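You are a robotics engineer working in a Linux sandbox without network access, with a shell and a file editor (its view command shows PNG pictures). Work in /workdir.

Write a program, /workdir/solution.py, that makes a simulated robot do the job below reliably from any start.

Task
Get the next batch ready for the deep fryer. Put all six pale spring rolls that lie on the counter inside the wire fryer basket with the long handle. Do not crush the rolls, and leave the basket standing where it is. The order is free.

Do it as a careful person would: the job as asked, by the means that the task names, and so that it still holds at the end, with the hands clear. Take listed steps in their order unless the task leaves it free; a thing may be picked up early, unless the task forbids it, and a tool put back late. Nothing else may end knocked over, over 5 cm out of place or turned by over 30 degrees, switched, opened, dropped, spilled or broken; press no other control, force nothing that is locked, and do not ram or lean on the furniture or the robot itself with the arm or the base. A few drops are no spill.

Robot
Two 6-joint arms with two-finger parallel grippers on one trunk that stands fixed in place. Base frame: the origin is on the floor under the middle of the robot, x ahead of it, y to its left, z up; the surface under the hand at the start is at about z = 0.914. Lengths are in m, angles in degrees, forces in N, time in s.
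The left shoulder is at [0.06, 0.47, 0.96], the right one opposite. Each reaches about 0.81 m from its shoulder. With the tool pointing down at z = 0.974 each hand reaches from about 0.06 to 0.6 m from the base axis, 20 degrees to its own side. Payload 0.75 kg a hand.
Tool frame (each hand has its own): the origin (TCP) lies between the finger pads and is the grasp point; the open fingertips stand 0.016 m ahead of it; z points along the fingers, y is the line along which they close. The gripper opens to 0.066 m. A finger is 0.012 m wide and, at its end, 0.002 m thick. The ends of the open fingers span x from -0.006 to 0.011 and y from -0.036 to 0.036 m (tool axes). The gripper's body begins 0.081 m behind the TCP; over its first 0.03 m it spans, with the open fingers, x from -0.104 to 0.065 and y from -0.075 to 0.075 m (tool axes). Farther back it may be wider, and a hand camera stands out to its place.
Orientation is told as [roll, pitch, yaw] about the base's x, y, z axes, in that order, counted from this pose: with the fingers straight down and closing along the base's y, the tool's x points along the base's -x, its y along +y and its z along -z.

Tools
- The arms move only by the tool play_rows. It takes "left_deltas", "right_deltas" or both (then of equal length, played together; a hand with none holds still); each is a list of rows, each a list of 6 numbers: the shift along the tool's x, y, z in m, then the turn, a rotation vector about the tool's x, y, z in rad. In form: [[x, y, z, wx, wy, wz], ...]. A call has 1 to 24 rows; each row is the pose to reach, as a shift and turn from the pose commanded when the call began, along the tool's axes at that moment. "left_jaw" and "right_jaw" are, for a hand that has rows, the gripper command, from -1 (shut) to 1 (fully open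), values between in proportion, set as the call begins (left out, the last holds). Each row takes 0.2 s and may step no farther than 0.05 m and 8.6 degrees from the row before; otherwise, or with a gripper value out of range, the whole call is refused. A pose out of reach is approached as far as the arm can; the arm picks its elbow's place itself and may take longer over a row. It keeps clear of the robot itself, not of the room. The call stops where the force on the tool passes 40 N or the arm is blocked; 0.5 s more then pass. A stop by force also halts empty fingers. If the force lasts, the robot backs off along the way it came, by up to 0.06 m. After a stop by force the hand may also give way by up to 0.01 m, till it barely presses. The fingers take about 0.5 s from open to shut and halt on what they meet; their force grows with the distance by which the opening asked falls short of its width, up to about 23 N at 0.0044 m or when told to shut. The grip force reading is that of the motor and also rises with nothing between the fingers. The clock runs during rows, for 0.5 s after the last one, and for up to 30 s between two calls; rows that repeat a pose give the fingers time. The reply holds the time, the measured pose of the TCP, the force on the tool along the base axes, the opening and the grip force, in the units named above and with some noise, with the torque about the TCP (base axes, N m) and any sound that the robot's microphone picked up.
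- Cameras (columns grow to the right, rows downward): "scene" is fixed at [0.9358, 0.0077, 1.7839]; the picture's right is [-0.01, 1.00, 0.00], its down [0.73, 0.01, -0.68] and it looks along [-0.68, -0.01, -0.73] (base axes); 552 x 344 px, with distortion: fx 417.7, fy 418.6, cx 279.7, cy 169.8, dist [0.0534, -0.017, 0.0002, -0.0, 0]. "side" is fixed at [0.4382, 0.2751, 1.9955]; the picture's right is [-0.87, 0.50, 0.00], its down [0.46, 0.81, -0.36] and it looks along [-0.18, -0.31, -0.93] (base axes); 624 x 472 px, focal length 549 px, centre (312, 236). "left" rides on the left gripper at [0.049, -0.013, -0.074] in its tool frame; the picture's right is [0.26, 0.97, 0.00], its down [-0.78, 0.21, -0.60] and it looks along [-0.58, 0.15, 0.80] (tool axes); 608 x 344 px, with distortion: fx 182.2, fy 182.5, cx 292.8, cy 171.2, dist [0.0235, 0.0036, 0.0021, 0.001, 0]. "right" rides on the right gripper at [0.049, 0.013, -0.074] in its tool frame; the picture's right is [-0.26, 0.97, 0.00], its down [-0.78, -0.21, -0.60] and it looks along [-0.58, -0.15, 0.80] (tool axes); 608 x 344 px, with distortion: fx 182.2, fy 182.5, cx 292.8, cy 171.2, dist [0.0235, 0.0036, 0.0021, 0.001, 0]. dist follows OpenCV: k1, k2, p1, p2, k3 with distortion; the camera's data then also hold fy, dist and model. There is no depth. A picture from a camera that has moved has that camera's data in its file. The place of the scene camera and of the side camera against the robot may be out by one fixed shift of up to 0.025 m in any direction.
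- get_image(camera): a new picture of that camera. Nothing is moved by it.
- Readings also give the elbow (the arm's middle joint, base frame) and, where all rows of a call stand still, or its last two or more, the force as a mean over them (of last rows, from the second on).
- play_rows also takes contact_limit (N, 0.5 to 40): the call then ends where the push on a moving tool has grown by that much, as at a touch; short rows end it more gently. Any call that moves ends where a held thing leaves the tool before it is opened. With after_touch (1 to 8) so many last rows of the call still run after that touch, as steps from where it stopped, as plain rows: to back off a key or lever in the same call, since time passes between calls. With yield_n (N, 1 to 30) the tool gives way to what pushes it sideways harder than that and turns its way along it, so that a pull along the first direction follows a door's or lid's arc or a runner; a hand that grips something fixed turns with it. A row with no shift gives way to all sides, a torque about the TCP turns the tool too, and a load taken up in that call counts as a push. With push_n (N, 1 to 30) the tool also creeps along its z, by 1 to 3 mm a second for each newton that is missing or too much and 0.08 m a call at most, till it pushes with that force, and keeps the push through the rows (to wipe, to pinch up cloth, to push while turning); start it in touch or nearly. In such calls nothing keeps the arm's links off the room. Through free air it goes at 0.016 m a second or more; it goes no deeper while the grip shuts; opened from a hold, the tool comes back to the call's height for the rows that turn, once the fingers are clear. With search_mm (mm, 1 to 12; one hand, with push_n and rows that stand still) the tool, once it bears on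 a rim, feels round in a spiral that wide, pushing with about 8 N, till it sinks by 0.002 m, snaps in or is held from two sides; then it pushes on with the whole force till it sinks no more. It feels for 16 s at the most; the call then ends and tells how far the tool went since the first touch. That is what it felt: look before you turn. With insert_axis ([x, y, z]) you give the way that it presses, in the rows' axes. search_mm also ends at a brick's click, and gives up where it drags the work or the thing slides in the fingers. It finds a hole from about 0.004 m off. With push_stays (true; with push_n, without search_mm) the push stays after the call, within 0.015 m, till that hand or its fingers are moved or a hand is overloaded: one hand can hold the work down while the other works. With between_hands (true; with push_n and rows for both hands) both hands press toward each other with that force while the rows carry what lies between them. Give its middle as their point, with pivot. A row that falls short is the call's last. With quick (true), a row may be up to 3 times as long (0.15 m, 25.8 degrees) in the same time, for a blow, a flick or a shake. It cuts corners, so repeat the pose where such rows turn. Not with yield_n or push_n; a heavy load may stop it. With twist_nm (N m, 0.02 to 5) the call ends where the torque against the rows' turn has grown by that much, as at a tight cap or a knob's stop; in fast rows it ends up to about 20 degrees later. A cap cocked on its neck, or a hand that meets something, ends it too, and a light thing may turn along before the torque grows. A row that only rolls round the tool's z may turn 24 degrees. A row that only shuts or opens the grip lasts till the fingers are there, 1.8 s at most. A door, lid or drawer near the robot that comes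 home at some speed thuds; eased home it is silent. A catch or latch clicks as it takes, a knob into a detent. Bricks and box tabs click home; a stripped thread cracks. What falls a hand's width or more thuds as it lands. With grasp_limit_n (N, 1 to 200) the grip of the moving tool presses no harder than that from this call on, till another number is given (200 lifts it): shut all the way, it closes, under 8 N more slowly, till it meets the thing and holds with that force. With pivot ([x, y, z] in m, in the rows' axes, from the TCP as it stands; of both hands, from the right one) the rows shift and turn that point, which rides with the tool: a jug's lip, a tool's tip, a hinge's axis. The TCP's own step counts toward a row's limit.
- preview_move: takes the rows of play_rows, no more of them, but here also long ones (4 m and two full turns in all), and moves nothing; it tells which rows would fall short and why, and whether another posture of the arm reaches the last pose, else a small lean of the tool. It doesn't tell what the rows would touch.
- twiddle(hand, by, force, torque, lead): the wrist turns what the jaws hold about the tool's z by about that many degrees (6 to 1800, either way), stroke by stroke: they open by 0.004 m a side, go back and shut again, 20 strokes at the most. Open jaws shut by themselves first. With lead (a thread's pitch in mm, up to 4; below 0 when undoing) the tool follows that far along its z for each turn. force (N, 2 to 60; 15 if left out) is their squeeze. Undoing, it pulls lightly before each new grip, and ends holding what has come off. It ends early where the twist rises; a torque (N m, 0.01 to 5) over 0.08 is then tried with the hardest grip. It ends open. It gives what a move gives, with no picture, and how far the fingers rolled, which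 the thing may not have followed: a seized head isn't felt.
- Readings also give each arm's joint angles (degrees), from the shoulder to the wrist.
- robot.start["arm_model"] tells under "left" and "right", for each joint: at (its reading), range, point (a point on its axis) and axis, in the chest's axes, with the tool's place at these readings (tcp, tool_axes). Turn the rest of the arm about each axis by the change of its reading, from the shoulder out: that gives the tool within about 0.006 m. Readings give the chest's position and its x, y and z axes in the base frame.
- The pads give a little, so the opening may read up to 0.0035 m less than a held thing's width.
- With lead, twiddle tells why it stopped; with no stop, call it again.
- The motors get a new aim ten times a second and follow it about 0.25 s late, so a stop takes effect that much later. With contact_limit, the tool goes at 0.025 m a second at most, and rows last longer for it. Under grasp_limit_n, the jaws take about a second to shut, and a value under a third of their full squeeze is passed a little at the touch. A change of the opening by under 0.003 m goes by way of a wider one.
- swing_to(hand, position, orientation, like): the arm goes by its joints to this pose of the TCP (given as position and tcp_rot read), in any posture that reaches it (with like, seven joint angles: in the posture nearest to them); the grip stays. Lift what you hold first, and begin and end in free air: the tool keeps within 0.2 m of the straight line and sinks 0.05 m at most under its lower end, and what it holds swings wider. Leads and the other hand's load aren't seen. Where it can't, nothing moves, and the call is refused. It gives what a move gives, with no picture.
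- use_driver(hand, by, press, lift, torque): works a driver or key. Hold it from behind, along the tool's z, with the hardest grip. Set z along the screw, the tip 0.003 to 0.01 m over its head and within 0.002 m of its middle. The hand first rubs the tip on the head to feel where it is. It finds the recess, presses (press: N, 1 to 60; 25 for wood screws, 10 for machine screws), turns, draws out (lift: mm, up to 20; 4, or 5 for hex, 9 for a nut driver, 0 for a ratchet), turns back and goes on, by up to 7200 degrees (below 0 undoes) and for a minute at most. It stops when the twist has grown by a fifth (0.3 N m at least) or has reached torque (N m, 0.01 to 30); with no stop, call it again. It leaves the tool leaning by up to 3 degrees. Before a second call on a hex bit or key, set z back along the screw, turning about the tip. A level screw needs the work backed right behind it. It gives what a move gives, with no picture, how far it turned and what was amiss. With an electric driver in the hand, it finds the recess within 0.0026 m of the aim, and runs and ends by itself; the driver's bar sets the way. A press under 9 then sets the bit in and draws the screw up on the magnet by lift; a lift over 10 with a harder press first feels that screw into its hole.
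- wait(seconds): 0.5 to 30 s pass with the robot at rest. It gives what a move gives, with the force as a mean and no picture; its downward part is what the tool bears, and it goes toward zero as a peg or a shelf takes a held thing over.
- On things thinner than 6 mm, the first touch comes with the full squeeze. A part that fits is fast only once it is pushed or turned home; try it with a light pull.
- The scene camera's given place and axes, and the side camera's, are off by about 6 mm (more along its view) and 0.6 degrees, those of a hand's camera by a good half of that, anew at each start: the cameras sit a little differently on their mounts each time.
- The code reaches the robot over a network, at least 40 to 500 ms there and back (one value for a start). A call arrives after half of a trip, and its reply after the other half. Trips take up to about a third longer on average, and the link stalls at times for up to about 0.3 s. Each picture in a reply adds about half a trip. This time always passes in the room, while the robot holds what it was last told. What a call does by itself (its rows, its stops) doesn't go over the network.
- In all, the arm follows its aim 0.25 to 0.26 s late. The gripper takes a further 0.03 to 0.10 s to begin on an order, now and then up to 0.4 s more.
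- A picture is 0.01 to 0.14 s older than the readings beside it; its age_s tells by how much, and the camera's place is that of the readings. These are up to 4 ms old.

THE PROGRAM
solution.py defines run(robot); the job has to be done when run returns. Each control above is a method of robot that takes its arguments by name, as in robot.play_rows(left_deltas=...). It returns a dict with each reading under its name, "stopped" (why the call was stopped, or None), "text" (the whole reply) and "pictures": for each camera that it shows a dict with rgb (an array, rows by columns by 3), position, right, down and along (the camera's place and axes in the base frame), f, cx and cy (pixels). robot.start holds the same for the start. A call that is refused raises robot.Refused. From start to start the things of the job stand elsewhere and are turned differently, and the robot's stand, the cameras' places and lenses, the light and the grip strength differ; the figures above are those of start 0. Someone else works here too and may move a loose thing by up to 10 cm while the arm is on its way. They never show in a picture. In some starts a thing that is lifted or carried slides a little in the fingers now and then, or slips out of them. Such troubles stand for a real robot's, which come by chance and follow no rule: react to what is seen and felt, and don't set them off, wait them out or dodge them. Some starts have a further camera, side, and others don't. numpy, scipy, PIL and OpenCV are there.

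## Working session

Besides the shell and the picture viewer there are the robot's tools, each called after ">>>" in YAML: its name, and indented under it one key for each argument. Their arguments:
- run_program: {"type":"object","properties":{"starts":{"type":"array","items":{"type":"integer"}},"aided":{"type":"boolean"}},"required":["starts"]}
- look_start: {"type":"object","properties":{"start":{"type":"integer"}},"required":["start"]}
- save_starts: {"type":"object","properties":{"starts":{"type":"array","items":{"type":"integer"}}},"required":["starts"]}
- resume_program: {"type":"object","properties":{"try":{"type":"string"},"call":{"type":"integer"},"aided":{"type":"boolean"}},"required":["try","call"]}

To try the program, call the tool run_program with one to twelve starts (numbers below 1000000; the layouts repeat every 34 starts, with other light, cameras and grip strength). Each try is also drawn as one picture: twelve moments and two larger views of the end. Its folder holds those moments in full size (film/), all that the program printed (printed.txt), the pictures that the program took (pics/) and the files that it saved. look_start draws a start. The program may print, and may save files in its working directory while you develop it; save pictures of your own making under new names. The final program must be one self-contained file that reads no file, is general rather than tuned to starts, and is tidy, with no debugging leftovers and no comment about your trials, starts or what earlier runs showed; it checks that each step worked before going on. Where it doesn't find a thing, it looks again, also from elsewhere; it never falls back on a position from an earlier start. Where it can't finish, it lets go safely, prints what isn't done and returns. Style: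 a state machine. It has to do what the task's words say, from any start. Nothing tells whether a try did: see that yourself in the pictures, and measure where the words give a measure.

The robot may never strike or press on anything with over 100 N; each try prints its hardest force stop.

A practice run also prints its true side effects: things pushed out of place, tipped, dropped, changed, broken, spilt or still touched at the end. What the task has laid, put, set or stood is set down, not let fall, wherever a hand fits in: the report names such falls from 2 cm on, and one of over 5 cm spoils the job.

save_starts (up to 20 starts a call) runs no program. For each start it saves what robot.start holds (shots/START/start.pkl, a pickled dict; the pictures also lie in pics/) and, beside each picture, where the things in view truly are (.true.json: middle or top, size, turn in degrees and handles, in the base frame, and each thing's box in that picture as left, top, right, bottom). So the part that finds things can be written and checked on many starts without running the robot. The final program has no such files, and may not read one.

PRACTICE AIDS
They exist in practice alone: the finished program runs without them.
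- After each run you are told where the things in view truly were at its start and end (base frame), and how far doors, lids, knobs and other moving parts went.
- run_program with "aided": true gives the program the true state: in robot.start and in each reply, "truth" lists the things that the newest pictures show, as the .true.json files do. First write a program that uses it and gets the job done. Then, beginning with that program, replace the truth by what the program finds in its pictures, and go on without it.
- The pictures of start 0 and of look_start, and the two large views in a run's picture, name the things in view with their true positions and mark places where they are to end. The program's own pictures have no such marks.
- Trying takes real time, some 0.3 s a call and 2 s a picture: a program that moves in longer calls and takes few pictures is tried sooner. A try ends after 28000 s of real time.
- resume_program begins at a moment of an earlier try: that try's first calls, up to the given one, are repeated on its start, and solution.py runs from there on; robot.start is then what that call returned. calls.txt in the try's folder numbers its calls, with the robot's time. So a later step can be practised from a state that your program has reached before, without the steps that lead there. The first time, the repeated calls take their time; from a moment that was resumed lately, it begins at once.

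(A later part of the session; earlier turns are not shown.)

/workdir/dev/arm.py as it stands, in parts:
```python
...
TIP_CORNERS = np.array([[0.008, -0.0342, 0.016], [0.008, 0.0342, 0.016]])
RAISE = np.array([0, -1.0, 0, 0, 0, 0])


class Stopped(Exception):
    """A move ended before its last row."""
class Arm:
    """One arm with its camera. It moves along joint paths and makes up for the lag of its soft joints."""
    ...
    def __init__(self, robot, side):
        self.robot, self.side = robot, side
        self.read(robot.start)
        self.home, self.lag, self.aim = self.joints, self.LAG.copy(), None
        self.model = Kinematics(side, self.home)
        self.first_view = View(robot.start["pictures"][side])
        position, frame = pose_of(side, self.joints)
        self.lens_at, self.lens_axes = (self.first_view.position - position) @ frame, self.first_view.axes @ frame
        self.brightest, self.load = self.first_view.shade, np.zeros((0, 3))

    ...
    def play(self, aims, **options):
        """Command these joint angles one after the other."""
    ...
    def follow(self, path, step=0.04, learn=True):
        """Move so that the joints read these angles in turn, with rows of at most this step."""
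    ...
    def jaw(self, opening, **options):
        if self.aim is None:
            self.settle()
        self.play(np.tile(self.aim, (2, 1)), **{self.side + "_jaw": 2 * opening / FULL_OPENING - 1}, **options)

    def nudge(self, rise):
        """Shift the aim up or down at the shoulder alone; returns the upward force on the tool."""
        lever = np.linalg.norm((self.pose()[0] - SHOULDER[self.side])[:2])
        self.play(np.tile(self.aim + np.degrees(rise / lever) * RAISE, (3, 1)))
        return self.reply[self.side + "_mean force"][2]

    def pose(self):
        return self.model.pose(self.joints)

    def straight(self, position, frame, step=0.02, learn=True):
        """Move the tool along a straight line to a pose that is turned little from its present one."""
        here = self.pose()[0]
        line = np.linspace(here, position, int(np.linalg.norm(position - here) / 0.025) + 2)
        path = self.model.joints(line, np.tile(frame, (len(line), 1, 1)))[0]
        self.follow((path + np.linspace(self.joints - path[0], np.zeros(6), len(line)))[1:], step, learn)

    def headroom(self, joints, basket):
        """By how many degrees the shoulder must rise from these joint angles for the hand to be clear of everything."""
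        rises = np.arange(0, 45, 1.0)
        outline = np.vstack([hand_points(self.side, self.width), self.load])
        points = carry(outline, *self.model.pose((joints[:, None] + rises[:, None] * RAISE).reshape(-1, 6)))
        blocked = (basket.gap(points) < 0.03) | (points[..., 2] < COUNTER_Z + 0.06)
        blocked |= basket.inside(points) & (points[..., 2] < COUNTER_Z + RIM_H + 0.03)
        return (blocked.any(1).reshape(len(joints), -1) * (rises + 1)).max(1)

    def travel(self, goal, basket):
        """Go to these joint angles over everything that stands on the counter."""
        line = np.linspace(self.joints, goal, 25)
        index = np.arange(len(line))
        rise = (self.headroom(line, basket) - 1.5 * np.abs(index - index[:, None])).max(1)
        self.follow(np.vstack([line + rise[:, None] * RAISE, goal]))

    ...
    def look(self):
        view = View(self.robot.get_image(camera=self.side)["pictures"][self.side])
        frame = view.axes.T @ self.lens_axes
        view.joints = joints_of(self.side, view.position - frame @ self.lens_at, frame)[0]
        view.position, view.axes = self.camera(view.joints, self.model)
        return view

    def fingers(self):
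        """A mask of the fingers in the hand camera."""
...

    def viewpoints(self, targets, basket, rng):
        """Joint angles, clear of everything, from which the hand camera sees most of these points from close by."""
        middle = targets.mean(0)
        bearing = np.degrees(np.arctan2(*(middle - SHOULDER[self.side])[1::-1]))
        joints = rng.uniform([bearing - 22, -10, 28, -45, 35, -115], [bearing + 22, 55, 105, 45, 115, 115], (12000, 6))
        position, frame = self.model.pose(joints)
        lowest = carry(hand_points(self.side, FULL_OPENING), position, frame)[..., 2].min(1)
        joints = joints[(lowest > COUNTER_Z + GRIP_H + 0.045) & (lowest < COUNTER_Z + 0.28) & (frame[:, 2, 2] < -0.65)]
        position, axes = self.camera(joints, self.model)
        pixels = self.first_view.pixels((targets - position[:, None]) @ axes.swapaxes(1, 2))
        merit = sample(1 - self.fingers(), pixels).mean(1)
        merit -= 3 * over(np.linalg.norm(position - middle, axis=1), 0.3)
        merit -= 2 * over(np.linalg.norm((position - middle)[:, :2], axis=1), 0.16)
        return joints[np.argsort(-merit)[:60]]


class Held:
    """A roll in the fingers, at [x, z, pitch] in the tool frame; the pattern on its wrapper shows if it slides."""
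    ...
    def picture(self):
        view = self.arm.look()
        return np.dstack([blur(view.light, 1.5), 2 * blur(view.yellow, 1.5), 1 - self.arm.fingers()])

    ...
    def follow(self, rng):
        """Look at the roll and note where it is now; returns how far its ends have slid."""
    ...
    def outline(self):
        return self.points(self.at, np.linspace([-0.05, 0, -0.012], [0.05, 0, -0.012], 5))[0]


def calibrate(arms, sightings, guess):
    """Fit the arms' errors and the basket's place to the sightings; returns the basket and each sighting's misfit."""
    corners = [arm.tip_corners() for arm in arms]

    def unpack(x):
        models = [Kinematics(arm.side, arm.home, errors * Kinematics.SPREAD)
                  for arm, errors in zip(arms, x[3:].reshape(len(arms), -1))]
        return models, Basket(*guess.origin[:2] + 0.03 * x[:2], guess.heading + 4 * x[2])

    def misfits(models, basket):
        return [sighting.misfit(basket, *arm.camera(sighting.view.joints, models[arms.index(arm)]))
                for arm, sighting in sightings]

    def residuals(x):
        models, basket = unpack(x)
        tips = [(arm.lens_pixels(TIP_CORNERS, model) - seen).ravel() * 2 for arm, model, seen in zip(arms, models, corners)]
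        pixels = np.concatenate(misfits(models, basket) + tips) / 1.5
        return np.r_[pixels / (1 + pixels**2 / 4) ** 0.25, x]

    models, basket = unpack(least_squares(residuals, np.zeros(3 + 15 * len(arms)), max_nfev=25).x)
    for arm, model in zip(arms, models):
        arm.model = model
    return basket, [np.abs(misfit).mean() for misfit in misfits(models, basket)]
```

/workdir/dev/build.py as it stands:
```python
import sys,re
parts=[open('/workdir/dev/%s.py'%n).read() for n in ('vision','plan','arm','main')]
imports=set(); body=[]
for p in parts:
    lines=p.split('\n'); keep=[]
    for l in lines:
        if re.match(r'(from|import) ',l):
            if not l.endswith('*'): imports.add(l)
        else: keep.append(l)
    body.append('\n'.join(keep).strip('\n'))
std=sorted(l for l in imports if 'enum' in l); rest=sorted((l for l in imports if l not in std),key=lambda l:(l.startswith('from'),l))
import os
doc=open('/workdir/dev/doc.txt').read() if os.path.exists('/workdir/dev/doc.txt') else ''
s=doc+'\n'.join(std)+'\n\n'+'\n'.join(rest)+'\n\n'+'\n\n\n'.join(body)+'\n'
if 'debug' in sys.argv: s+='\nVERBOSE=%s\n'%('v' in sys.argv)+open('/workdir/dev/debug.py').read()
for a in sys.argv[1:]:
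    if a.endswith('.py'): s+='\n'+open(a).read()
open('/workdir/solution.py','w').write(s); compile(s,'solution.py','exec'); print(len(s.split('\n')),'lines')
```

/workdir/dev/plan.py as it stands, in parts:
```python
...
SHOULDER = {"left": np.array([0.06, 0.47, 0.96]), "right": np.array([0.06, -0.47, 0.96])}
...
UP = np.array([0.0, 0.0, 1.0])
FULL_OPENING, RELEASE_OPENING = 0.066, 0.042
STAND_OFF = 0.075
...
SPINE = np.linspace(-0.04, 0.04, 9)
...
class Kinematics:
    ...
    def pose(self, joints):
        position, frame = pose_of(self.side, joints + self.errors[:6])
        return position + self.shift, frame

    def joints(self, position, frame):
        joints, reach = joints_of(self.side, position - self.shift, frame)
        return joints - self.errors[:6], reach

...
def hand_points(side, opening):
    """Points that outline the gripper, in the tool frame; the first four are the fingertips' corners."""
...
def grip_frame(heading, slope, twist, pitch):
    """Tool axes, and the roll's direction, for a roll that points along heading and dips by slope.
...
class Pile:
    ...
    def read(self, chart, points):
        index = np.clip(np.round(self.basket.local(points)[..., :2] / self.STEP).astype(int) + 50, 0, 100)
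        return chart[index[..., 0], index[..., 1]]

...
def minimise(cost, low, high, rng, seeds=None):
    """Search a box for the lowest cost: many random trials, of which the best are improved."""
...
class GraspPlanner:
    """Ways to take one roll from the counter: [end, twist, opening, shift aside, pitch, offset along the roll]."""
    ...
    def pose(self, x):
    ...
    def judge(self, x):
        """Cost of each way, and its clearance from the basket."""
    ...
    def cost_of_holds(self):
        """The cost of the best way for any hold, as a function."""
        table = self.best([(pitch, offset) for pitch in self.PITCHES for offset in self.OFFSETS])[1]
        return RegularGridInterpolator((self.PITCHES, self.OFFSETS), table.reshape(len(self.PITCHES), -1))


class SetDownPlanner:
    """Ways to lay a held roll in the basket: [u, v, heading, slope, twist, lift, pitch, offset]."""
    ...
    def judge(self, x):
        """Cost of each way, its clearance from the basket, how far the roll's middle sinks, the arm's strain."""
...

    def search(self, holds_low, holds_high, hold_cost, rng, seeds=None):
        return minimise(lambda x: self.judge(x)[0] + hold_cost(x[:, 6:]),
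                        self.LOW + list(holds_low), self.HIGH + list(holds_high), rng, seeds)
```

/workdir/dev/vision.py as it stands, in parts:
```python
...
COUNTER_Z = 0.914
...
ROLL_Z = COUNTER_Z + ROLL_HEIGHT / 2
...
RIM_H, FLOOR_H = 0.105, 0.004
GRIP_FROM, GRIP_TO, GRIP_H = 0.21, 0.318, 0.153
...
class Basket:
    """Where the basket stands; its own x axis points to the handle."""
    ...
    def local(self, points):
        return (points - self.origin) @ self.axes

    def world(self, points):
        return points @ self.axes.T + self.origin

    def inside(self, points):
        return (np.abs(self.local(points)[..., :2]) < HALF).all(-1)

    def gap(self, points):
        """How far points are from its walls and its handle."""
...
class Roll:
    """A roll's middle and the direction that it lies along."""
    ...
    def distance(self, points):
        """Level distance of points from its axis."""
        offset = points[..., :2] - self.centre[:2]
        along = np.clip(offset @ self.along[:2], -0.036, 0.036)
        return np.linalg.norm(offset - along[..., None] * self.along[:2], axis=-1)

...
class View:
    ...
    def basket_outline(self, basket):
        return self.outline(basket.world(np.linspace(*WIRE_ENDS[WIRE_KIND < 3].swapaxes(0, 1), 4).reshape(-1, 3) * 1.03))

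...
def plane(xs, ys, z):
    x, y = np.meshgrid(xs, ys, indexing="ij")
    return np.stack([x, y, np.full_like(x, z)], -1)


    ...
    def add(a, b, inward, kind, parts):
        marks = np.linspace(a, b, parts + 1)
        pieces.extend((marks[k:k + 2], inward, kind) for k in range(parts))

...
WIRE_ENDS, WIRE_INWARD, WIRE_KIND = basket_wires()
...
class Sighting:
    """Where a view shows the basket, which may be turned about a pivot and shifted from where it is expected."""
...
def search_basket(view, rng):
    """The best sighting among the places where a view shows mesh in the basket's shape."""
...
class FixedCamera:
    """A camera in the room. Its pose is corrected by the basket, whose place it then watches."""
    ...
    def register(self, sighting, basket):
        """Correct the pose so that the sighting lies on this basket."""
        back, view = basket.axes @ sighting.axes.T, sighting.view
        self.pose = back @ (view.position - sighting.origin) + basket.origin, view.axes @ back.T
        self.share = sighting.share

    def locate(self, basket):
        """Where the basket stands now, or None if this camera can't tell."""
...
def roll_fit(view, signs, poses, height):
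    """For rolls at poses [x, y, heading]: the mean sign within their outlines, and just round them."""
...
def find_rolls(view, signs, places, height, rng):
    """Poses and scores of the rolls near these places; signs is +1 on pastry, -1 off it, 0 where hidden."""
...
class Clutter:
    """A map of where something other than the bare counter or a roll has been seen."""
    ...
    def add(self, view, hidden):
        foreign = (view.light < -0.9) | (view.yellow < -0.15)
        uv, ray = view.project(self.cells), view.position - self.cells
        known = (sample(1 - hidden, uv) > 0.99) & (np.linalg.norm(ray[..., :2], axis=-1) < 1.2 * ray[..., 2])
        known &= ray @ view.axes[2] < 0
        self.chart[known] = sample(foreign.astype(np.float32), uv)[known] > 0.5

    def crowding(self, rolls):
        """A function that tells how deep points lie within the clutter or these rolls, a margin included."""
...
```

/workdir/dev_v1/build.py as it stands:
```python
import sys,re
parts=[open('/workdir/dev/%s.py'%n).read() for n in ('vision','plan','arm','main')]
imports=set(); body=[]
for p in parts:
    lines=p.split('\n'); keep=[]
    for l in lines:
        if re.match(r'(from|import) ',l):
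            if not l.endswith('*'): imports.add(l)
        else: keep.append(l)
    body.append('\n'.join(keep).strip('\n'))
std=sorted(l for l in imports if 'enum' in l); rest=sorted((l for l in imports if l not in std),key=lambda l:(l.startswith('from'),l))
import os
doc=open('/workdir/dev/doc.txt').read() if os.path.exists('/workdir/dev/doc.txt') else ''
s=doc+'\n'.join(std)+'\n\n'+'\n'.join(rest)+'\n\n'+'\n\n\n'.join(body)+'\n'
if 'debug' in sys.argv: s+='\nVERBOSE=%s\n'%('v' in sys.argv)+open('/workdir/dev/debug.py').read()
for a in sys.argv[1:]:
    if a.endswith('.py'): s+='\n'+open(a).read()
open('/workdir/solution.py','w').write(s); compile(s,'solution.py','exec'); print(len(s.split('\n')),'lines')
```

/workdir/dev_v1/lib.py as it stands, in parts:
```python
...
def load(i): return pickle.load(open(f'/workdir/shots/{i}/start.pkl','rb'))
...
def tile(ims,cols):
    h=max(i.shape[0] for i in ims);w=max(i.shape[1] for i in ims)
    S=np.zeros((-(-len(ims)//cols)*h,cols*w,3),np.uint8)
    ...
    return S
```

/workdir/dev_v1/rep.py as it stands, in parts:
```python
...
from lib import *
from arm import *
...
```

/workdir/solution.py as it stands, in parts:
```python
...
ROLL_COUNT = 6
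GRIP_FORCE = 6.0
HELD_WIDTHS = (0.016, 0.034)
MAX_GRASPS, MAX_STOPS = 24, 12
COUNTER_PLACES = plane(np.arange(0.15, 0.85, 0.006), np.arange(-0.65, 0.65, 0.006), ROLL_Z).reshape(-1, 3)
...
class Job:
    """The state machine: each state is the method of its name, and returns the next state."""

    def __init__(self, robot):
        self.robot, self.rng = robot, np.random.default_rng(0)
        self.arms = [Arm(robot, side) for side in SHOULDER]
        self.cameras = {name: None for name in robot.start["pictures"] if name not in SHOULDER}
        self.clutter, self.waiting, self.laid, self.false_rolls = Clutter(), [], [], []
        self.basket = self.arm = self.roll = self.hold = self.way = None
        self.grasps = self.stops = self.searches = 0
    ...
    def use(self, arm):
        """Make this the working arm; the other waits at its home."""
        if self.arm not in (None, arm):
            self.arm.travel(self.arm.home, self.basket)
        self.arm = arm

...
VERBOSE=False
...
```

```bash
cd /workdir && python3 - <<'E'
a=open('dev/arm.py').read()
a=a.replace('''        self.brightest, self.load = self.first_view.shade, np.zeros((0, 3))''','''        self.brightest, self.held = self.first_view.shade, None''')
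a=a.replace('''        outline = np.vstack([hand_points(self.side, self.width), self.load])
        points = carry(outline, *self.model.pose((joints[:, None] + rises[:, None] * RAISE).reshape(-1, 6)))
        blocked = (basket.gap(points) < 0.03) | (points[..., 2] < COUNTER_Z + 0.06)
        blocked |= basket.inside(points) & (points[..., 2] < COUNTER_Z + RIM_H + 0.03)
''','''        outline = np.vstack([hand_points(self.side, self.width), *([self.held.outline()] if self.held else [])])
        points = carry(outline, *self.model.pose((joints[:, None] + rises[:, None] * RAISE).reshape(-1, 6)))
        height = points[..., 2] - COUNTER_Z
        if basket:
            blocked = (height < 0.06) | (basket.gap(points) < 0.03) | (basket.inside(points) & (height < RIM_H + 0.03))
        else:
            blocked = height < GRIP_H + 0.04
''')
a=a.replace('''    def viewpoints(self, targets, basket, rng):''','''    def viewpoints(self, targets, rng):''')
a=a.replace('''        """Shift the aim up or down at the shoulder alone; returns the upward force on the tool."""''','''        """Shift the aim upward at the shoulder alone."""''')
a=a.replace('''        return self.reply[self.side + "_mean force"][2]\n''','')
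open('dev/arm.py','w').write(a)
p=open('dev/plan.py').read()
p=p.replace('''    def search(self, holds_low, holds_high, hold_cost, rng, seeds=None):
        return minimise(lambda x: self.judge(x)[0] + hold_cost(x[:, 6:]),
                        self.LOW + list(holds_low), self.HIGH + list(holds_high), rng, seeds)''','''    def with_grasp(self, grasps, rng):
        """The best way, with the hold that suits both it and the grasp, and their cost."""
        hold_cost = grasps.cost_of_holds()
        return minimise(lambda x: self.judge(x)[0] + hold_cost(x[:, 6:]), self.LOW + [grasps.PITCHES[0], grasps.OFFSETS[0]],
                        self.HIGH + [grasps.PITCHES[-1], grasps.OFFSETS[-1]], rng)

    def with_hold(self, hold, before, rng):
        """The best way for a given hold; one like the way chosen before is preferred."""
        def cost(x):
            return self.judge(x)[0] + 0.004 * np.tanh(np.abs((x - before)[:, :3] / [0.03, 0.03, 40]).sum(1))

        return minimise(cost, self.LOW + hold, self.HIGH + hold, rng, before[None])[0]''')
open('dev/plan.py','w').write(p)
E
cat > dev/main.py <<'E'
from arm import *
from enum import Enum, auto

ROLL_COUNT = 6
GRIP_FORCE = 6.0
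HELD_WIDTHS = (0.016, 0.034)
MAX_CHOICES, MAX_STOPS, MAX_SETBACKS, MAX_CALIBRATIONS = 30, 15, 4, 4
BASKET_SHARE = 0.38
COUNTER_PLACES = plane(np.arange(0.15, 0.85, 0.006), np.arange(-0.65, 0.65, 0.006), ROLL_Z).reshape(-1, 3)
PATCH = plane([-0.08, 0, 0.08], [-0.07, 0, 0.07], 0.0).reshape(-1, 3)


class State(Enum):
    FIND_BASKET = auto()
    CALIBRATE = auto()
    CHOOSE = auto()
    SEARCH = auto()
    APPROACH = auto()
    GRASP = auto()
    CARRY = auto()
    SET_DOWN = auto()
    INSPECT = auto()
    RECOVER = auto()
    FINISH = auto()
    DONE = auto()


class Job:
    """The state machine: each state is the method of its name, and returns the next state."""

    def __init__(self, robot):
        self.robot, self.rng = robot, np.random.default_rng(0)
        self.arms = [Arm(robot, side) for side in SHOULDER]
        self.cameras = [FixedCamera(robot, name, self.rng) for name in robot.start["pictures"] if name not in SHOULDER]
        self.clutter, self.waiting, self.laid, self.setbacks = Clutter(), [], [], []
        self.basket = self.arm = self.roll = self.way = self.place = self.goal = self.lying = None
        self.calibrated, self.calibrations, self.choices, self.stops = False, 0, 0, 0

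    def run(self):
        state = State.FIND_BASKET
        while state is not State.DONE and self.stops < MAX_STOPS + 3:
            try:
                state = getattr(self, state.name.lower())()
            except (Stopped, self.robot.Refused) as reason:
                print(f"{state.name} was cut short: {reason}")
                if state in (State.APPROACH, State.GRASP):
                    self.setbacks.append(self.roll)
                self.stops += 1
                state = State.RECOVER if self.stops < MAX_STOPS else State.FINISH
        self.report()

    def report(self):
        if not self.calibrated:
            print("Not done: the basket could not be located, so no roll was put in it.")
        elif len(self.laid) < ROLL_COUNT:
            print(f"Not done: only {len(self.laid)} of {ROLL_COUNT} rolls are known to be in the basket.")
            for roll in self.waiting:
                print(f"A roll seems to lie at {roll.centre.round(3)}.")
        else:
            print(f"Done: {ROLL_COUNT} rolls are in the basket.")

    # Seeing

    def note(self, view):
        """Bring the list of waiting rolls up to date with a view; returns the rolls that it shows."""
        signs = view.signs(view.basket_outline(self.basket))
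        ray = view.position - COUNTER_PLACES
        places = COUNTER_PLACES[(np.linalg.norm(ray[:, :2], axis=1) < 1.8 * ray[:, 2]) & (ray @ view.axes[2] < 0)]
        found = [roll for roll in find_rolls(view, signs, places, ROLL_Z, self.rng) if roll.score > 0.55]
        self.waiting = found + [
            old for old in self.waiting if all(old.distance(roll.centre) > 0.022 for roll in found)
            and roll_fit(view, signs, np.array([[*old.centre[:2], old.heading]]), ROLL_Z)[0][0] > -0.6]
        return found

    def note_close(self, arm, view):
        """As note, for a hand camera, which also shows what else lies about."""
        self.clutter.add(view, np.maximum(view.basket_outline(self.basket), arm.fingers()))
        return self.note(view)

    def look_at(self, arm, points):
        """Bring a hand camera over these points and take a picture."""
        self.use(arm)
        choices = arm.viewpoints(points, self.rng)[:25]
        arm.travel(choices[np.abs(choices - arm.joints).max(1).argmin()], self.basket)
        return arm.look()

    def basket_moved(self):
        """Check the basket's place with the fixed cameras; if it has been moved, follow it."""
        cameras = [camera for camera in self.cameras if camera.share > BASKET_SHARE]
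        old, new = self.basket, next(filter(None, (camera.locate(self.basket) for camera in cameras)), None)
        if cameras and not new:
            raise Stopped("the basket is out of sight")
        if not new or np.linalg.norm(new.world(PATCH) - old.world(PATCH), axis=1).max() < 0.005:
            return False
        self.basket = new
        self.laid = [Roll(new.world(old.local(roll.centre)), roll.heading + new.heading - old.heading) for roll in self.laid]
        return True

    def sight_roll(self):
        """Look for the chosen roll with the hand camera, near where it was; None if it is not there."""
        for roll in self.note_close(self.arm, self.arm.look()):
            if self.roll.distance(roll.centre) < 0.022:
                return Roll(roll.centre, self.roll.heading + (roll.heading - self.roll.heading + 90) % 180 - 90, roll.score)
        return None

    # Deciding

    def use(self, arm):
        """Make this the working arm; the other waits at its home."""
        if self.arm not in (None, arm):
            self.arm.travel(self.arm.home, self.basket)
        self.arm = arm

    def arms_by_distance(self, point):
        return sorted(self.arms, key=lambda arm: np.linalg.norm(point - SHOULDER[arm.side]))

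    def failures(self, roll):
        return sum(other.distance(roll.centre) < 0.015 for other in self.setbacks)

    def candidates(self):
        """The waiting rolls that are worth a try: the clearest ones, as many as are missing, and any beyond doubt."""
        rolls = sorted((roll for roll in self.waiting if self.failures(roll) < MAX_SETBACKS), key=lambda roll: -roll.score)
        return [roll for rank, roll in enumerate(rolls) if rank < ROLL_COUNT - len(self.laid) or roll.score > 0.72]

    def grasp_planner(self, arm):
        others = [other for other in self.waiting if other.distance(self.roll.centre) > 0.015]
        return GraspPlanner(arm.model, self.roll, self.basket, self.clutter.crowding(others))

    # States

    def find_basket(self):
        """Search the fixed cameras' pictures for the basket, and then the hand cameras'."""
        if self.calibrations >= MAX_CALIBRATIONS:
            return State.FINISH
        self.calibrations += 1
        self.use(None)
        sightings = [search_basket(camera.look(), self.rng) for camera in self.cameras]
        good = [sighting for sighting in sightings if sighting.share > BASKET_SHARE]
        for arm, share in [(arm, share) for arm in self.arms for share in (0.0, 0.5)]:
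            if not good:
                view = self.look_at(arm, 1.5 * PATCH + [0.45, share * SHOULDER[arm.side][1], COUNTER_Z])
                good = [sighting for sighting in [search_basket(view, self.rng)] if sighting.share > BASKET_SHARE]
        if not good:
            return State.FIND_BASKET
        best = max(good, key=lambda sighting: sighting.found).basket
        good = [sighting for sighting in good if np.linalg.norm(sighting.origin - best.origin) < 0.08]
        self.basket = Basket(*np.mean([sighting.origin[:2] for sighting in good], 0), best.heading)
        for camera, sighting in zip(self.cameras, sightings):
            if sighting in good:
                camera.register(sighting, self.basket)
        return State.CALIBRATE

    def calibrate(self):
        """Look at the basket from several poses of each arm: that tells its place and the arms' errors."""
        sightings, guess = [], self.basket
        basket, enough = guess, True
        for arm in self.arms_by_distance(guess.origin):
            self.use(arm)
            choices, visited = arm.viewpoints(guess.world(WIRE_ENDS[WIRE_KIND < 3].mean(1)), self.rng), [arm.home]
            taken = 0
            while taken < 5 and len(visited) < 10:
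                novelty = np.linalg.norm((choices[:, None] - visited) / [12, 20, 30, 35, 30, 90], axis=2).min(1)
                visited.append(choices[novelty.argmax()])
                arm.travel(visited[-1], basket)
                view = arm.look()
                arm.brightest = np.maximum(arm.brightest, view.shade)
                sighting = Sighting(view, basket, arm.pose()[0], *((3, 0.015) if taken < 2 else (1.5, 0.008)), self.rng, 5)
                if sighting.share > 0.45:
                    sightings.append((arm, sighting))
                    basket, misfits = fit_arms(self.arms, sightings, guess)
                    if max(misfits) > 2.5 and taken >= 2:
                        del sightings[int(np.argmax(misfits))]
                        basket, misfits = fit_arms(self.arms, sightings, guess)
                taken = sum(owner is arm for owner, _ in sightings)
            enough &= taken >= 4
        if self.basket_moved() or not enough:
            return State.FIND_BASKET
        self.basket, self.calibrated = basket, True
        for camera in self.cameras:
            camera.register(Sighting(camera.look(), basket, basket.origin, 0.6, 0.015, self.rng, 5), basket)
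        for arm, sighting in sightings:
            sighting.view.position, sighting.view.axes = arm.camera(sighting.view.joints, arm.model)
            self.note_close(arm, sighting.view)
        return State.CHOOSE

    def choose(self):
        """Pick the next roll, the arm for it, and the place in the basket."""
        self.choices += 1
        if self.choices > MAX_CHOICES:
            return State.FINISH
        self.basket_moved()
        for camera in self.cameras:
            self.note(camera.look())
        if not self.candidates():
            return State.SEARCH

        def urgency(roll):
            reach = np.linalg.norm(self.basket.origin - SHOULDER[self.arms_by_distance(roll.centre)[0].side])
            return -self.failures(roll), reach, self.basket.gap(roll.centre + SPINE[:, None] * roll.along).min()

        self.roll, plans = max(self.candidates(), key=urgency), []
        for arm in self.arms_by_distance(self.roll.centre):
            if not plans or (plans[0][1] > 0.05 and self.failures(self.roll) < MAX_SETBACKS):
                planner = SetDownPlanner(arm.model, self.basket, self.laid)
                plans.append((*planner.with_grasp(self.grasp_planner(arm), self.rng), arm))
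        self.place, _, arm = min(plans, key=lambda plan: plan[1])
        self.use(arm)
        return State.APPROACH

    def search(self):
        """No roll is in sight: look again with the arms out of the way, and if one is missing, from close by."""
        self.use(None)
        for camera in self.cameras:
            self.note(camera.look())
        for u, v in ((-0.17, 0), (0, 0.2), (0.2, 0.15), (0, 0.4), (0, -0.2), (0.2, -0.15), (0, -0.4)):
            if not self.candidates() and len(self.laid) < ROLL_COUNT:
                patch = self.basket.world(PATCH + [u, v, 0])
                arm = self.arms_by_distance(patch.mean(0))[0]
                self.note_close(arm, self.look_at(arm, patch))
        return State.CHOOSE if self.candidates() else State.FINISH

    def approach(self):
        """Bring the open hand over the roll, until its camera shows the roll lined up with the fingers."""
        arm, ends = self.arm, (0, 1)
        for attempt in range(4):
            planner = self.grasp_planner(arm)
            self.way = planner.best([self.place[6:]], ends)[0][0]
            ends = [self.way[0]]
            position, frame = planner.pose(self.way)
            stand_off = position - STAND_OFF * frame[:, 2]
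            here, axes = arm.pose()
            if attempt and np.linalg.norm(stand_off - here) < 0.025 and np.trace(axes.T @ frame) > 2.95:
                return State.CHOOSE if self.basket_moved() else State.GRASP
            arm.travel(arm.model.joints(stand_off, frame)[0], self.basket)
            roll = self.sight_roll()
            if not roll:
                break
            self.roll = roll
        self.setbacks.append(self.roll)
        return State.CHOOSE

    def grasp(self):
        """Go down round the roll, close gently on it, and lift it."""
        arm = self.arm
        position, frame = self.grasp_planner(arm).pose(self.way)
        if self.way[2] < 0.06:
            arm.jaw(self.way[2])
        arm.straight(position - 0.055 * frame[:, 2], frame)
        arm.straight(position - 0.03 * frame[:, 2], frame)
        roll = self.sight_roll()
        if roll and self.roll.distance(roll.centre + [[-0.025], [0.025]] * roll.along).max() < 0.006:
            arm.straight(position - 0.012 * frame[:, 2], frame, 0.012)
            arm.straight(position, frame, 0.008, learn=False)
            arm.close()
            if HELD_WIDTHS[0] < arm.width < HELD_WIDTHS[1]:
                here, axes = arm.pose()
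                along = grip_frame(self.roll.heading + 180 * self.way[0], 0, 0, 0)[1]
                arm.held = Held(arm, (self.roll.centre - here) @ axes, along @ axes)
                self.waiting = [other for other in self.waiting if other.distance(self.roll.centre) > 0.015]
            else:
                arm.jaw(self.way[2])
        arm.straight(position - 0.06 * frame[:, 2], frame)
        if arm.held:
            return State.CARRY
        arm.jaw(FULL_OPENING)
        self.setbacks.append(self.roll)
        return State.CHOOSE

    def carry(self):
        """Bring the roll over its place, until it has stayed still in the fingers and the basket on the counter."""
        arm = self.arm
        for _ in range(4):
            x, z, pitch = arm.held.at
            planner = SetDownPlanner(arm.model, self.basket, self.laid, np.array([x, 0, z]))
            self.place = planner.with_hold([pitch, 0], self.place, self.rng)
            position, frame, centre, _ = (values[0] for values in planner.pose(self.place[None]))
            self.lying = Roll(centre - UP * planner.judge(self.place[None])[2][0], self.place[2] + self.basket.heading)
            self.goal = arm.model.joints(position, frame)[0]
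            arm.travel(self.goal + arm.headroom(self.goal[None], self.basket)[0] * RAISE, self.basket)
            if arm.width < HELD_WIDTHS[0]:
                raise Stopped("the roll has slipped out")
            slid = arm.held.follow(self.rng)
            if not self.basket_moved() and slid < 0.006:
                break
        return State.SET_DOWN

    def set_down(self):
        """Lower the roll to its place, open the fingers a little, and leave the basket the way they came."""
        arm, hover = self.arm, self.arm.joints
        for rise in (6.5, 3.8, 1.6):
            arm.follow([self.goal + min(rise, (self.goal - hover)[1]) * RAISE], 0.02)
        arm.follow([self.goal], 0.008, learn=False)
        arm.jaw(RELEASE_OPENING)
        arm.held = None
        self.laid.append(self.lying)
        arm.follow([arm.joints + 3 * RAISE], 0.015, learn=False)
        arm.follow([hover], 0.03)
        arm.jaw(FULL_OPENING)
        return State.INSPECT

    def inspect(self):
        """Look into the basket."""
        self.look_at(self.arm, self.basket.world(PATCH * 1.1))
        return State.CHOOSE

    def recover(self):
        """After a move was cut short: rise clear of everything and see what the hand holds."""
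        arm = self.arm
        if arm:
            arm.follow([arm.joints + (arm.headroom(arm.joints[None], self.basket)[0] + 1) * RAISE], 0.02)
        if not self.calibrated:
            return State.FIND_BASKET
        if not arm:
            return State.CHOOSE
        if arm.held and arm.width > HELD_WIDTHS[0]:
            arm.held.follow(self.rng)
            return State.CARRY
        arm.held = None
        arm.jaw(FULL_OPENING)
        return State.INSPECT

    def finish(self):
        """Put a roll that is still held back where it lay, and take the arm home."""
        arm = self.arm
        if arm and arm.held:
            position, frame = self.grasp_planner(arm).pose(self.way)
            arm.travel(arm.model.joints(position - STAND_OFF * frame[:, 2], frame)[0], self.basket)
            arm.straight(position + 0.004 * UP, frame, 0.01)
            arm.jaw(self.way[2])
            arm.held = None
            self.waiting.append(self.roll)
            arm.straight(position - STAND_OFF * frame[:, 2], frame)
        self.use(None)
        return State.DONE


def run(robot):
    Job(robot).run()
E
python3 - <<'E'
a=open('/workdir/dev/arm.py').read()
a=a.replace("def calibrate(arms, sightings, guess):","def fit_arms(arms, sightings, guess):")
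old=a[a.index("    def nudge(self, rise):"):a.index("    def pose(self):")]
a=a.replace(old,'''    def close(self):
        """Close the fingers gently. While they drag on the counter, the shoulder is eased upward."""
        self.jaw(0, grasp_limit_n=GRIP_FORCE)
        start = self.pose()[0]
        step = np.degrees(0.003 / np.linalg.norm((start - SHOULDER[self.side])[:2])) * RAISE
        for _ in range(8):
            if self.width > HELD_WIDTHS[1] and self.pose()[0][2] < start[2] + 0.005:
                self.play(np.tile(self.aim + step, (3, 1)))

''')
a=a.replace('''RAISE = np.array([0, -1.0, 0, 0, 0, 0])
''','''RAISE = np.array([0, -1.0, 0, 0, 0, 0])
GRIP_FORCE, HELD_WIDTHS = 6.0, (0.016, 0.034)
''')
open('/workdir/dev/arm.py','w').write(a)
m=open('/workdir/dev/main.py').read()
m=m.replace("GRIP_FORCE = 6.0\nHELD_WIDTHS = (0.016, 0.034)\n","")
open('/workdir/dev/main.py','w').write(m)
E
cat > dev/debug.py <<'E'

# ---- debugging aid, appended to development builds only
import pickle, time, builtins
np.set_printoptions(precision=1, suppress=True, linewidth=220)
LOG, MOVES, LINES = [], [], []
def say(*a): LINES.append(' '.join(str(x) for x in a))
def print(*a): say('!!', *a); builtins.print(*a)
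class Spy:
    def __init__(s, robot): s.r = robot; s.start = robot.start; s.Refused = robot.Refused; s.truth = robot.start.get('truth', []); s.n = 0; s.state = ''; s.clock = 0; s.job = None
    def __getattr__(s, name):
        def call(**kw):
            r = getattr(s.r, name)(**kw); s.n += 1; s.clock = r.get('clock', s.clock)
            if r.get('truth'): s.truth = r['truth']
            j = s.job
            if name == 'get_image':
                c = kw['camera']; a = [a for a in j.arms if a.side == c]; f = [f for f in j.cameras if f.name == c]
                LOG.append(dict(n=s.n, state=s.state, cam=c, pic=r['pictures'][c], truth=r.get('truth'), basket=j.basket and (*j.basket.origin[:2], j.basket.heading),
                                errors=a[0].model.errors if a else None, width=a[0].width if a else None, fixed=f[0].pose if f else None,
                                held=a[0].held.at if a and a[0].held else None, laid=[(r.centre, r.heading) for r in j.laid]))
            else:
                MOVES.append(dict(n=s.n, state=s.state, name=name, kw=kw, reply={k: v for k, v in r.items() if k not in ('pictures', 'truth')}))
                if r['stopped'] or 'thud' in r['text'] or 'sound' in r['text'].lower(): say('    call', s.n, 'stopped:', r['stopped'], [l for l in r['text'].split('\n') if 'ound' in l or 'thud' in l])
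            return r
        return call
def wrap(cls, name, after):
    f = getattr(cls, name)
    def g(self, *a, **k):
        out = f(self, *a, **k); after(self, out, *a, **k); return out
    setattr(cls, name, g)
def true_rolls(spy): return [t for t in spy.truth if t['name'] == 'spring roll']
def versus(spy, roll):
    T = true_rolls(spy)
    if not T: return ''
    t = min(T, key=lambda t: np.linalg.norm(t['centre'] - roll.centre)); d = (t['centre'] - roll.centre) * 1e3
    return 'al %.0f ac %.0f z %.0f yaw %.0f tilt %s' % (d @ roll.along, d @ np.cross(UP, roll.along), d[2], (t['yaw'] - roll.heading + 90) % 180 - 90, t.get('tilt'))
def after_follow(arm, out, path, step=0.04, learn=True):
    if VERBOSE or (not learn and step < 0.01):
        e = (arm.pose()[0] - arm.model.pose(np.array(path)[-1])[0]) * 1e3
        say('      follow', arm.robot.n, 'err mm', e, 'F %.0f' % np.linalg.norm(arm.reply[arm.side + '_contact_force']))
wrap(Arm, 'follow', after_follow)
wrap(Arm, 'close', lambda arm, out: say('      close', arm.robot.n, '-> %.4f %.1f N' % (arm.width, arm.reply[arm.side + '_grasp_force'])))
wrap(Job, 'sight_roll', lambda j, r: say('    sight', j.robot.n, r and '%s %.0f score %.2f %s' % (r.centre[:2] * 1e3, r.heading, r.score, versus(j.robot, r))))
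wrap(Job, 'basket_moved', lambda j, out: out and say('    BASKET MOVED', j.basket.origin[:2] * 1e3, '%.1f' % j.basket.heading))
def after_held(h, out, rng):
    T = true_rolls(h.arm.robot); p, R = h.arm.pose(); t = T and min(T, key=lambda t: np.linalg.norm(t['centre'] - p))
    say('    held', h.arm.robot.n, h.at * [1e3, 1e3, 1], 'slid %.1f match %.2f w %.4f' % (out * 1e3, h.match, h.arm.width), t and ('true %s' % ((t['centre'] - p) @ R * 1e3)))
wrap(Held, 'follow', after_held)
_fit = fit_arms
def fit_arms(arms, sightings, guess):
    b, m = _fit(arms, sightings, guess); fit_arms.last = m
    if VERBOSE: say('    cal', sightings[-1][0].side, '%.2f' % sightings[-1][1].share, b.origin[:2] * 1e3, '%.1f' % b.heading, np.array(m))
    return b, m
UNITS = [1e3, 1e3, 1, 1, 1, 1e3, 1, 1e3]
def tell(j, name, out):
    spy = j.robot
    if name == 'calibrate':
        say('    basket', j.basket.origin[:2] * 1e3, '%.1f' % j.basket.heading, [(t['top'], t['yaw'] - 90) for t in spy.truth if t['name'] == 'fryer basket' and 'top' in t][:1], 'misfit', np.array(getattr(fit_arms, 'last', [])), 'shares', [round(c.share, 2) for c in j.cameras])
        for a in j.arms: say('    ', a.side, a.model.errors * np.r_[[1] * 6, [1e3] * 6, [57.3] * 3])
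    if name in ('choose', 'search'):
        say('    waiting', ['%.0f,%.0f,%.0f(%.2f)' % (*r.centre[:2] * 1e3, r.heading, r.score) for r in j.waiting])
        if j.laid: say('    laid', [versus(spy, r) for r in j.laid])
    if out is State.APPROACH:
        c = [a[0] for a in SetDownPlanner(j.arm.model, j.basket, j.laid).judge(j.place[None])]
        say('    plan', j.arm.side, j.roll.centre[:2] * 1e3, j.place * UNITS, 'cost,gap,fall,strain', np.array(c) * 1e3)
    if out is State.SET_DOWN:
        x, z, _ = j.arm.held.at
        c = [a[0] for a in SetDownPlanner(j.arm.model, j.basket, j.laid, np.array([x, 0, z])).judge(j.place[None])]
        say('    place', j.place * UNITS, 'cost,gap,fall,strain', np.array(c) * 1e3)
    if out is State.GRASP: say('    way', j.way * [1, 1, 1e3, 1e3, 1, 1e3], 'cost,gap', np.array([a[0] for a in j.grasp_planner(j.arm).judge(j.way[None])]) * 1e3)
def instrument(name):
    f = getattr(Job, name)
    def g(self):
        self.robot.state = name; self.robot.job = self
        say('%s  (call %d, t=%.0f)' % (name.upper(), self.robot.n, self.robot.clock))
        out = f(self); tell(self, name, out); return out
    setattr(Job, name, g)
for st in State:
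    if hasattr(Job, st.name.lower()): instrument(st.name.lower())
def run(robot):
    t = time.time(); c = time.process_time()
    try: Job(Spy(robot)).run()
    finally:
        say('real %.0f s, cpu %.0f s' % (time.time() - t, time.process_time() - c))
        open('trace.txt', 'w').write('\n'.join(LINES) + '\n')
        pickle.dump(dict(log=LOG, moves=MOVES, start=robot.start), open('log.pkl', 'wb'))
E
cat dev/t_dry.py
```

```text
import sys; sys.path.insert(0,'dev')
from lib import *
from main import *
class R:
    class Refused(Exception): pass
    def __init__(s,i): s.start=load(i)
    def get_image(s,camera): return s.start
r=R(0); j=Job(r); print(j.find_basket(), j.basket.origin, j.basket.heading)
for a in j.arms:
    print(a.viewpoints(j.basket.world(WIRE_ENDS[WIRE_KIND < 3].mean(1)),j.basket,j.rng)[::10].round(), a.tip_corners())
j.cameras={k:None for k in j.cameras}; j.arm=j.arms[0]; j.use=lambda a:None
import time; t=time.time(); print(j.choose(),j.place,len(j.waiting),time.time()-t)
```

```bash
cd /workdir && cat > dev/t_dry.py <<'E'
import sys; sys.path.insert(0,'dev')
from lib import *
from main import *
class R:
    class Refused(Exception): pass
    def __init__(s,i): s.start=load(i)
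    def get_image(s,camera): return s.start
r=R(int(sys.argv[1])); j=Job(r); print(j.find_basket(), j.basket.origin, j.basket.heading, [c.share for c in j.cameras], j.basket_moved())
j.arm=j.arms[0]; j.use=lambda a:None
import time; t=time.time(); print(j.choose(),j.place,len(j.waiting),time.time()-t)
E
python3 dev/t_dry.py 0; python3 dev/build.py debug; python3 -m pyflakes solution.py 2>&1 | head
```

```text
State.CALIBRATE [ 0.40940015 -0.00992009  0.914     ] -4.042594992043707 [np.float64(0.6951446396291244), np.float64(0.8008947254416828)] False
State.APPROACH [ 3.74212962e-02  1.21594200e-03 -8.99023588e+01 -2.47646720e+00
  1.41828341e+01  3.02924648e-03  9.44390585e+00 -1.56542016e-02] 6 1.785961389541626
1325 lines
python3.13: No module named pyflakes
```

>>> run_program:
  starts: [2,25,6]
  aided: true

```text
start 2: the program ran to its end; ended at 318 s after 209 calls; force stops 0; side effects: none; picture: runs/012_start2/film.png
truly, at the start (base frame, m): spring roll middle [0.473, -0.267, 0.926], turned -71.0 degrees; fryer basket top [0.49, -0.05, 0.918], turned 90.0 degrees; spring roll middle [0.442, -0.413, 0.925], turned 12.0 degrees; spring roll middle [0.369, -0.248, 0.926], turned 167.0 degrees; spring roll middle [0.588, 0.132, 0.926], turned -54.0 degrees; spring roll middle [0.407, 0.07, 0.926], turned -177.0 degrees; spring roll middle [0.453, 0.147, 0.927], turned 11.0 degrees; tea towel middle [0.449, 0.36, 0.917], its own corners [[0.354, 0.222, 0.915], [0.36, 0.221, 0.917], [0.36, 0.231, 0.918], [0.357, 0.233, 0.919]], 26% lying open; trivet middle [0.49, 0.67, 0.923], turned -90.0 degrees; raw chicken nugget middle [0.65, -0.52, 0.933], turned -89.0 degrees
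truly, at the end (base frame, m): spring roll middle [0.393, -0.054, 0.931], turned -90.0 degrees; fryer basket top [0.49, -0.05, 0.918], turned 90.0 degrees; spring roll middle [0.481, -0.051, 0.929], turned -83.0 degrees; spring roll middle [0.498, -0.061, 0.951], turned 98.0 degrees; spring roll middle [0.515, -0.064, 0.93], turned -78.0 degrees; spring roll middle [0.535, -0.032, 0.933], turned 103.0 degrees; spring roll middle [0.569, -0.053, 0.931], turned -77.0 degrees; tea towel middle [0.449, 0.36, 0.917], its own corners [[0.354, 0.222, 0.915], [0.36, 0.221, 0.917], [0.36, 0.231, 0.918], [0.357, 0.233, 0.919]], 26% lying open; trivet middle [0.49, 0.67, 0.923], turned -90.0 degrees; raw chicken nugget middle [0.65, -0.52, 0.933], turned -89.0 degrees
truly, parts that move: kitchen scale tare button slides from 0 (shut) to 2 (open) mm: -0 at the start, -0 to -0 on the way, -0 at the end
Done: 6 rolls are in the basket.

start 25: the program ran to its end; ended at 497 s after 312 calls; force stops 9, the hardest at 40 N; side effects: spring roll broken; spring roll was dropped, not set down; spring roll was let fall 14 cm into its place; picture: runs/012_start25/film.png
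truly, at the start (base frame, m): spring roll middle [0.576, -0.416, 0.926], turned -51.0 degrees; fryer basket top [0.495, -0.108, 0.918], turned 96.0 degrees; spring roll middle [0.52, -0.28, 0.925], turned -90.0 degrees; spring roll middle [0.421, -0.337, 0.926], turned -137.0 degrees; spring roll middle [0.66, 0.126, 0.926], turned 6.0 degrees; spring roll middle [0.534, 0.102, 0.926], turned 114.0 degrees; spring roll middle [0.411, 0.141, 0.927], turned 112.0 degrees; tea towel middle [0.499, 0.36, 0.917], its own corners [[0.404, 0.222, 0.915], [0.41, 0.221, 0.917], [0.41, 0.231, 0.918], [0.407, 0.233, 0.919]], 26% lying open; trivet middle [0.54, 0.67, 0.923], turned -90.0 degrees
truly, at the end (base frame, m): spring roll middle [0.509, -0.128, 0.93], turned 95.0 degrees; fryer basket top [0.514, -0.13, 0.918], turned 96.0 degrees; spring roll middle [0.461, -0.145, 0.929], turned -85.0 degrees; spring roll middle [0.539, -0.109, 0.94], turned 78.0 degrees; spring roll middle [0.66, 0.126, 0.926], turned 6.0 degrees; spring roll middle [0.487, -0.066, 0.927], turned -162.0 degrees; spring roll middle [0.567, -0.126, 0.931], turned 55.0 degrees; tea towel middle [0.499, 0.36, 0.917], its own corners [[0.404, 0.222, 0.915], [0.41, 0.221, 0.917], [0.41, 0.231, 0.918], [0.407, 0.233, 0.919]], 26% lying open; trivet middle [0.54, 0.67, 0.923], turned -90.0 degrees
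truly, parts that move: kitchen scale tare button slides from 0 (shut) to 2 (open) mm: -0 at the start, -0 to -0 on the way, -0 at the end; left cupboard door turns from 0 (shut) to 108 (open) degrees: 0 at the start, 0 to 0 on the way, 0 at the end
SET_DOWN was cut short: stopped in row 2 (left hand): the force on the tool passed its limit at 40 N (the readings are from after the stop); the commanded pose is now the measured one
SET_DOWN was cut short: stopped in row 7 (left hand): the force on the tool passed its limit at 40 N (the readings are from after the stop); the commanded pose is now the measured one
SET_DOWN was cut short: stopped in row 6 (left hand): the force on the tool passed its limit at 40 N (the readings are from after the stop); the commanded pose is now the measured one
SET_DOWN was cut short: stopped in row 6 (left hand): the force on the tool passed its limit at 40 N (the readings are from after the stop); the commanded pose is now the measured one
SET_DOWN was cut short: stopped in row 6 (left hand): the force on the tool passed its limit at 40 N (the readings are from after the stop); the commanded pose is now the measured one
SET_DOWN was cut short: stopped in row 6 (left hand): the force on the tool passed its limit at 40 N (the readings are from after the stop); the commanded pose is now the measured one
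SET_DOWN was cut short: stopped in row 6 (left hand): the force on the tool passed its limit at 40 N (the readings are from after the stop); the commanded pose is now the measured one
SET_DOWN was cut short: stopped in row 6 (left hand): the force on the tool passed its limit at 40 N (the readings are from after the stop); the commanded pose is now the measured one
SET_DOWN was cut short: stopped in row 18 (left hand): the force on the tool passed its limit at 40 N (the readings are from after the stop); the commanded pose is now the measured one
Not done: only 4 of 6 rolls are known to be in the basket.
A roll seems to lie at [0.7 0.1 0.9].

start 6: the program ran to its end; ended at 355 s after 229 calls; force stops 0; side effects: none; picture: runs/012_start6/film.png
truly, at the start (base frame, m): spring roll middle [0.523, -0.292, 0.926], turned -118.0 degrees; fryer basket top [0.491, 0.027, 0.918], turned 94.0 degrees; spring roll middle [0.498, -0.143, 0.925], turned 92.0 degrees; spring roll middle [0.388, -0.235, 0.926], turned -128.0 degrees; spring roll middle [0.63, 0.258, 0.926], turned -175.0 degrees; spring roll middle [0.47, 0.26, 0.926], turned -90.0 degrees; spring roll middle [0.373, 0.282, 0.927], turned -152.0 degrees; tea towel middle [0.449, 0.46, 0.917], its own corners [[0.354, 0.322, 0.915], [0.36, 0.321, 0.917], [0.36, 0.331, 0.918], [0.357, 0.333, 0.919]], 26% lying open; kitchen scale tare button middle [0.619, 0.325, 0.933], slid to -0.0 (shut 0.0, open 0.002); raw chicken nugget middle [0.65, -0.42, 0.933], turned -89.0 degrees; trivet middle [0.49, 0.77, 0.923], turned -90.0 degrees
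truly, at the end (base frame, m): spring roll middle [0.548, 0.036, 0.93], turned -85.0 degrees; fryer basket top [0.491, 0.027, 0.918], turned 94.0 degrees; spring roll middle [0.567, 0.073, 0.946], turned -53.0 degrees; spring roll middle [0.518, 0.027, 0.932], turned -89.0 degrees; spring roll middle [0.484, 0.037, 0.93], turned 92.0 degrees; spring roll middle [0.502, 0.025, 0.951], turned 91.0 degrees; spring roll middle [0.456, -0.006, 0.952], turned 17.0 degrees; tea towel middle [0.449, 0.46, 0.917], its own corners [[0.354, 0.322, 0.915], [0.36, 0.321, 0.917], [0.36, 0.331, 0.918], [0.357, 0.333, 0.919]], 26% lying open; kitchen scale tare button middle [0.619, 0.325, 0.933], slid to -0.0 (shut 0.0, open 0.002); trivet middle [0.49, 0.77, 0.923], turned -90.0 degrees; raw chicken nugget middle [0.65, -0.42, 0.933], turned -89.0 degrees
truly, parts that move: kitchen scale tare button slides from 0 (shut) to 2 (open) mm: -0 at the start, -0 to -0 on the way, -0 at the end; left cupboard door turns from 0 (shut) to 108 (open) degrees: 0 at the start, 0 to 0 on the way, 0 at the end
Done: 6 rolls are in the basket.
```

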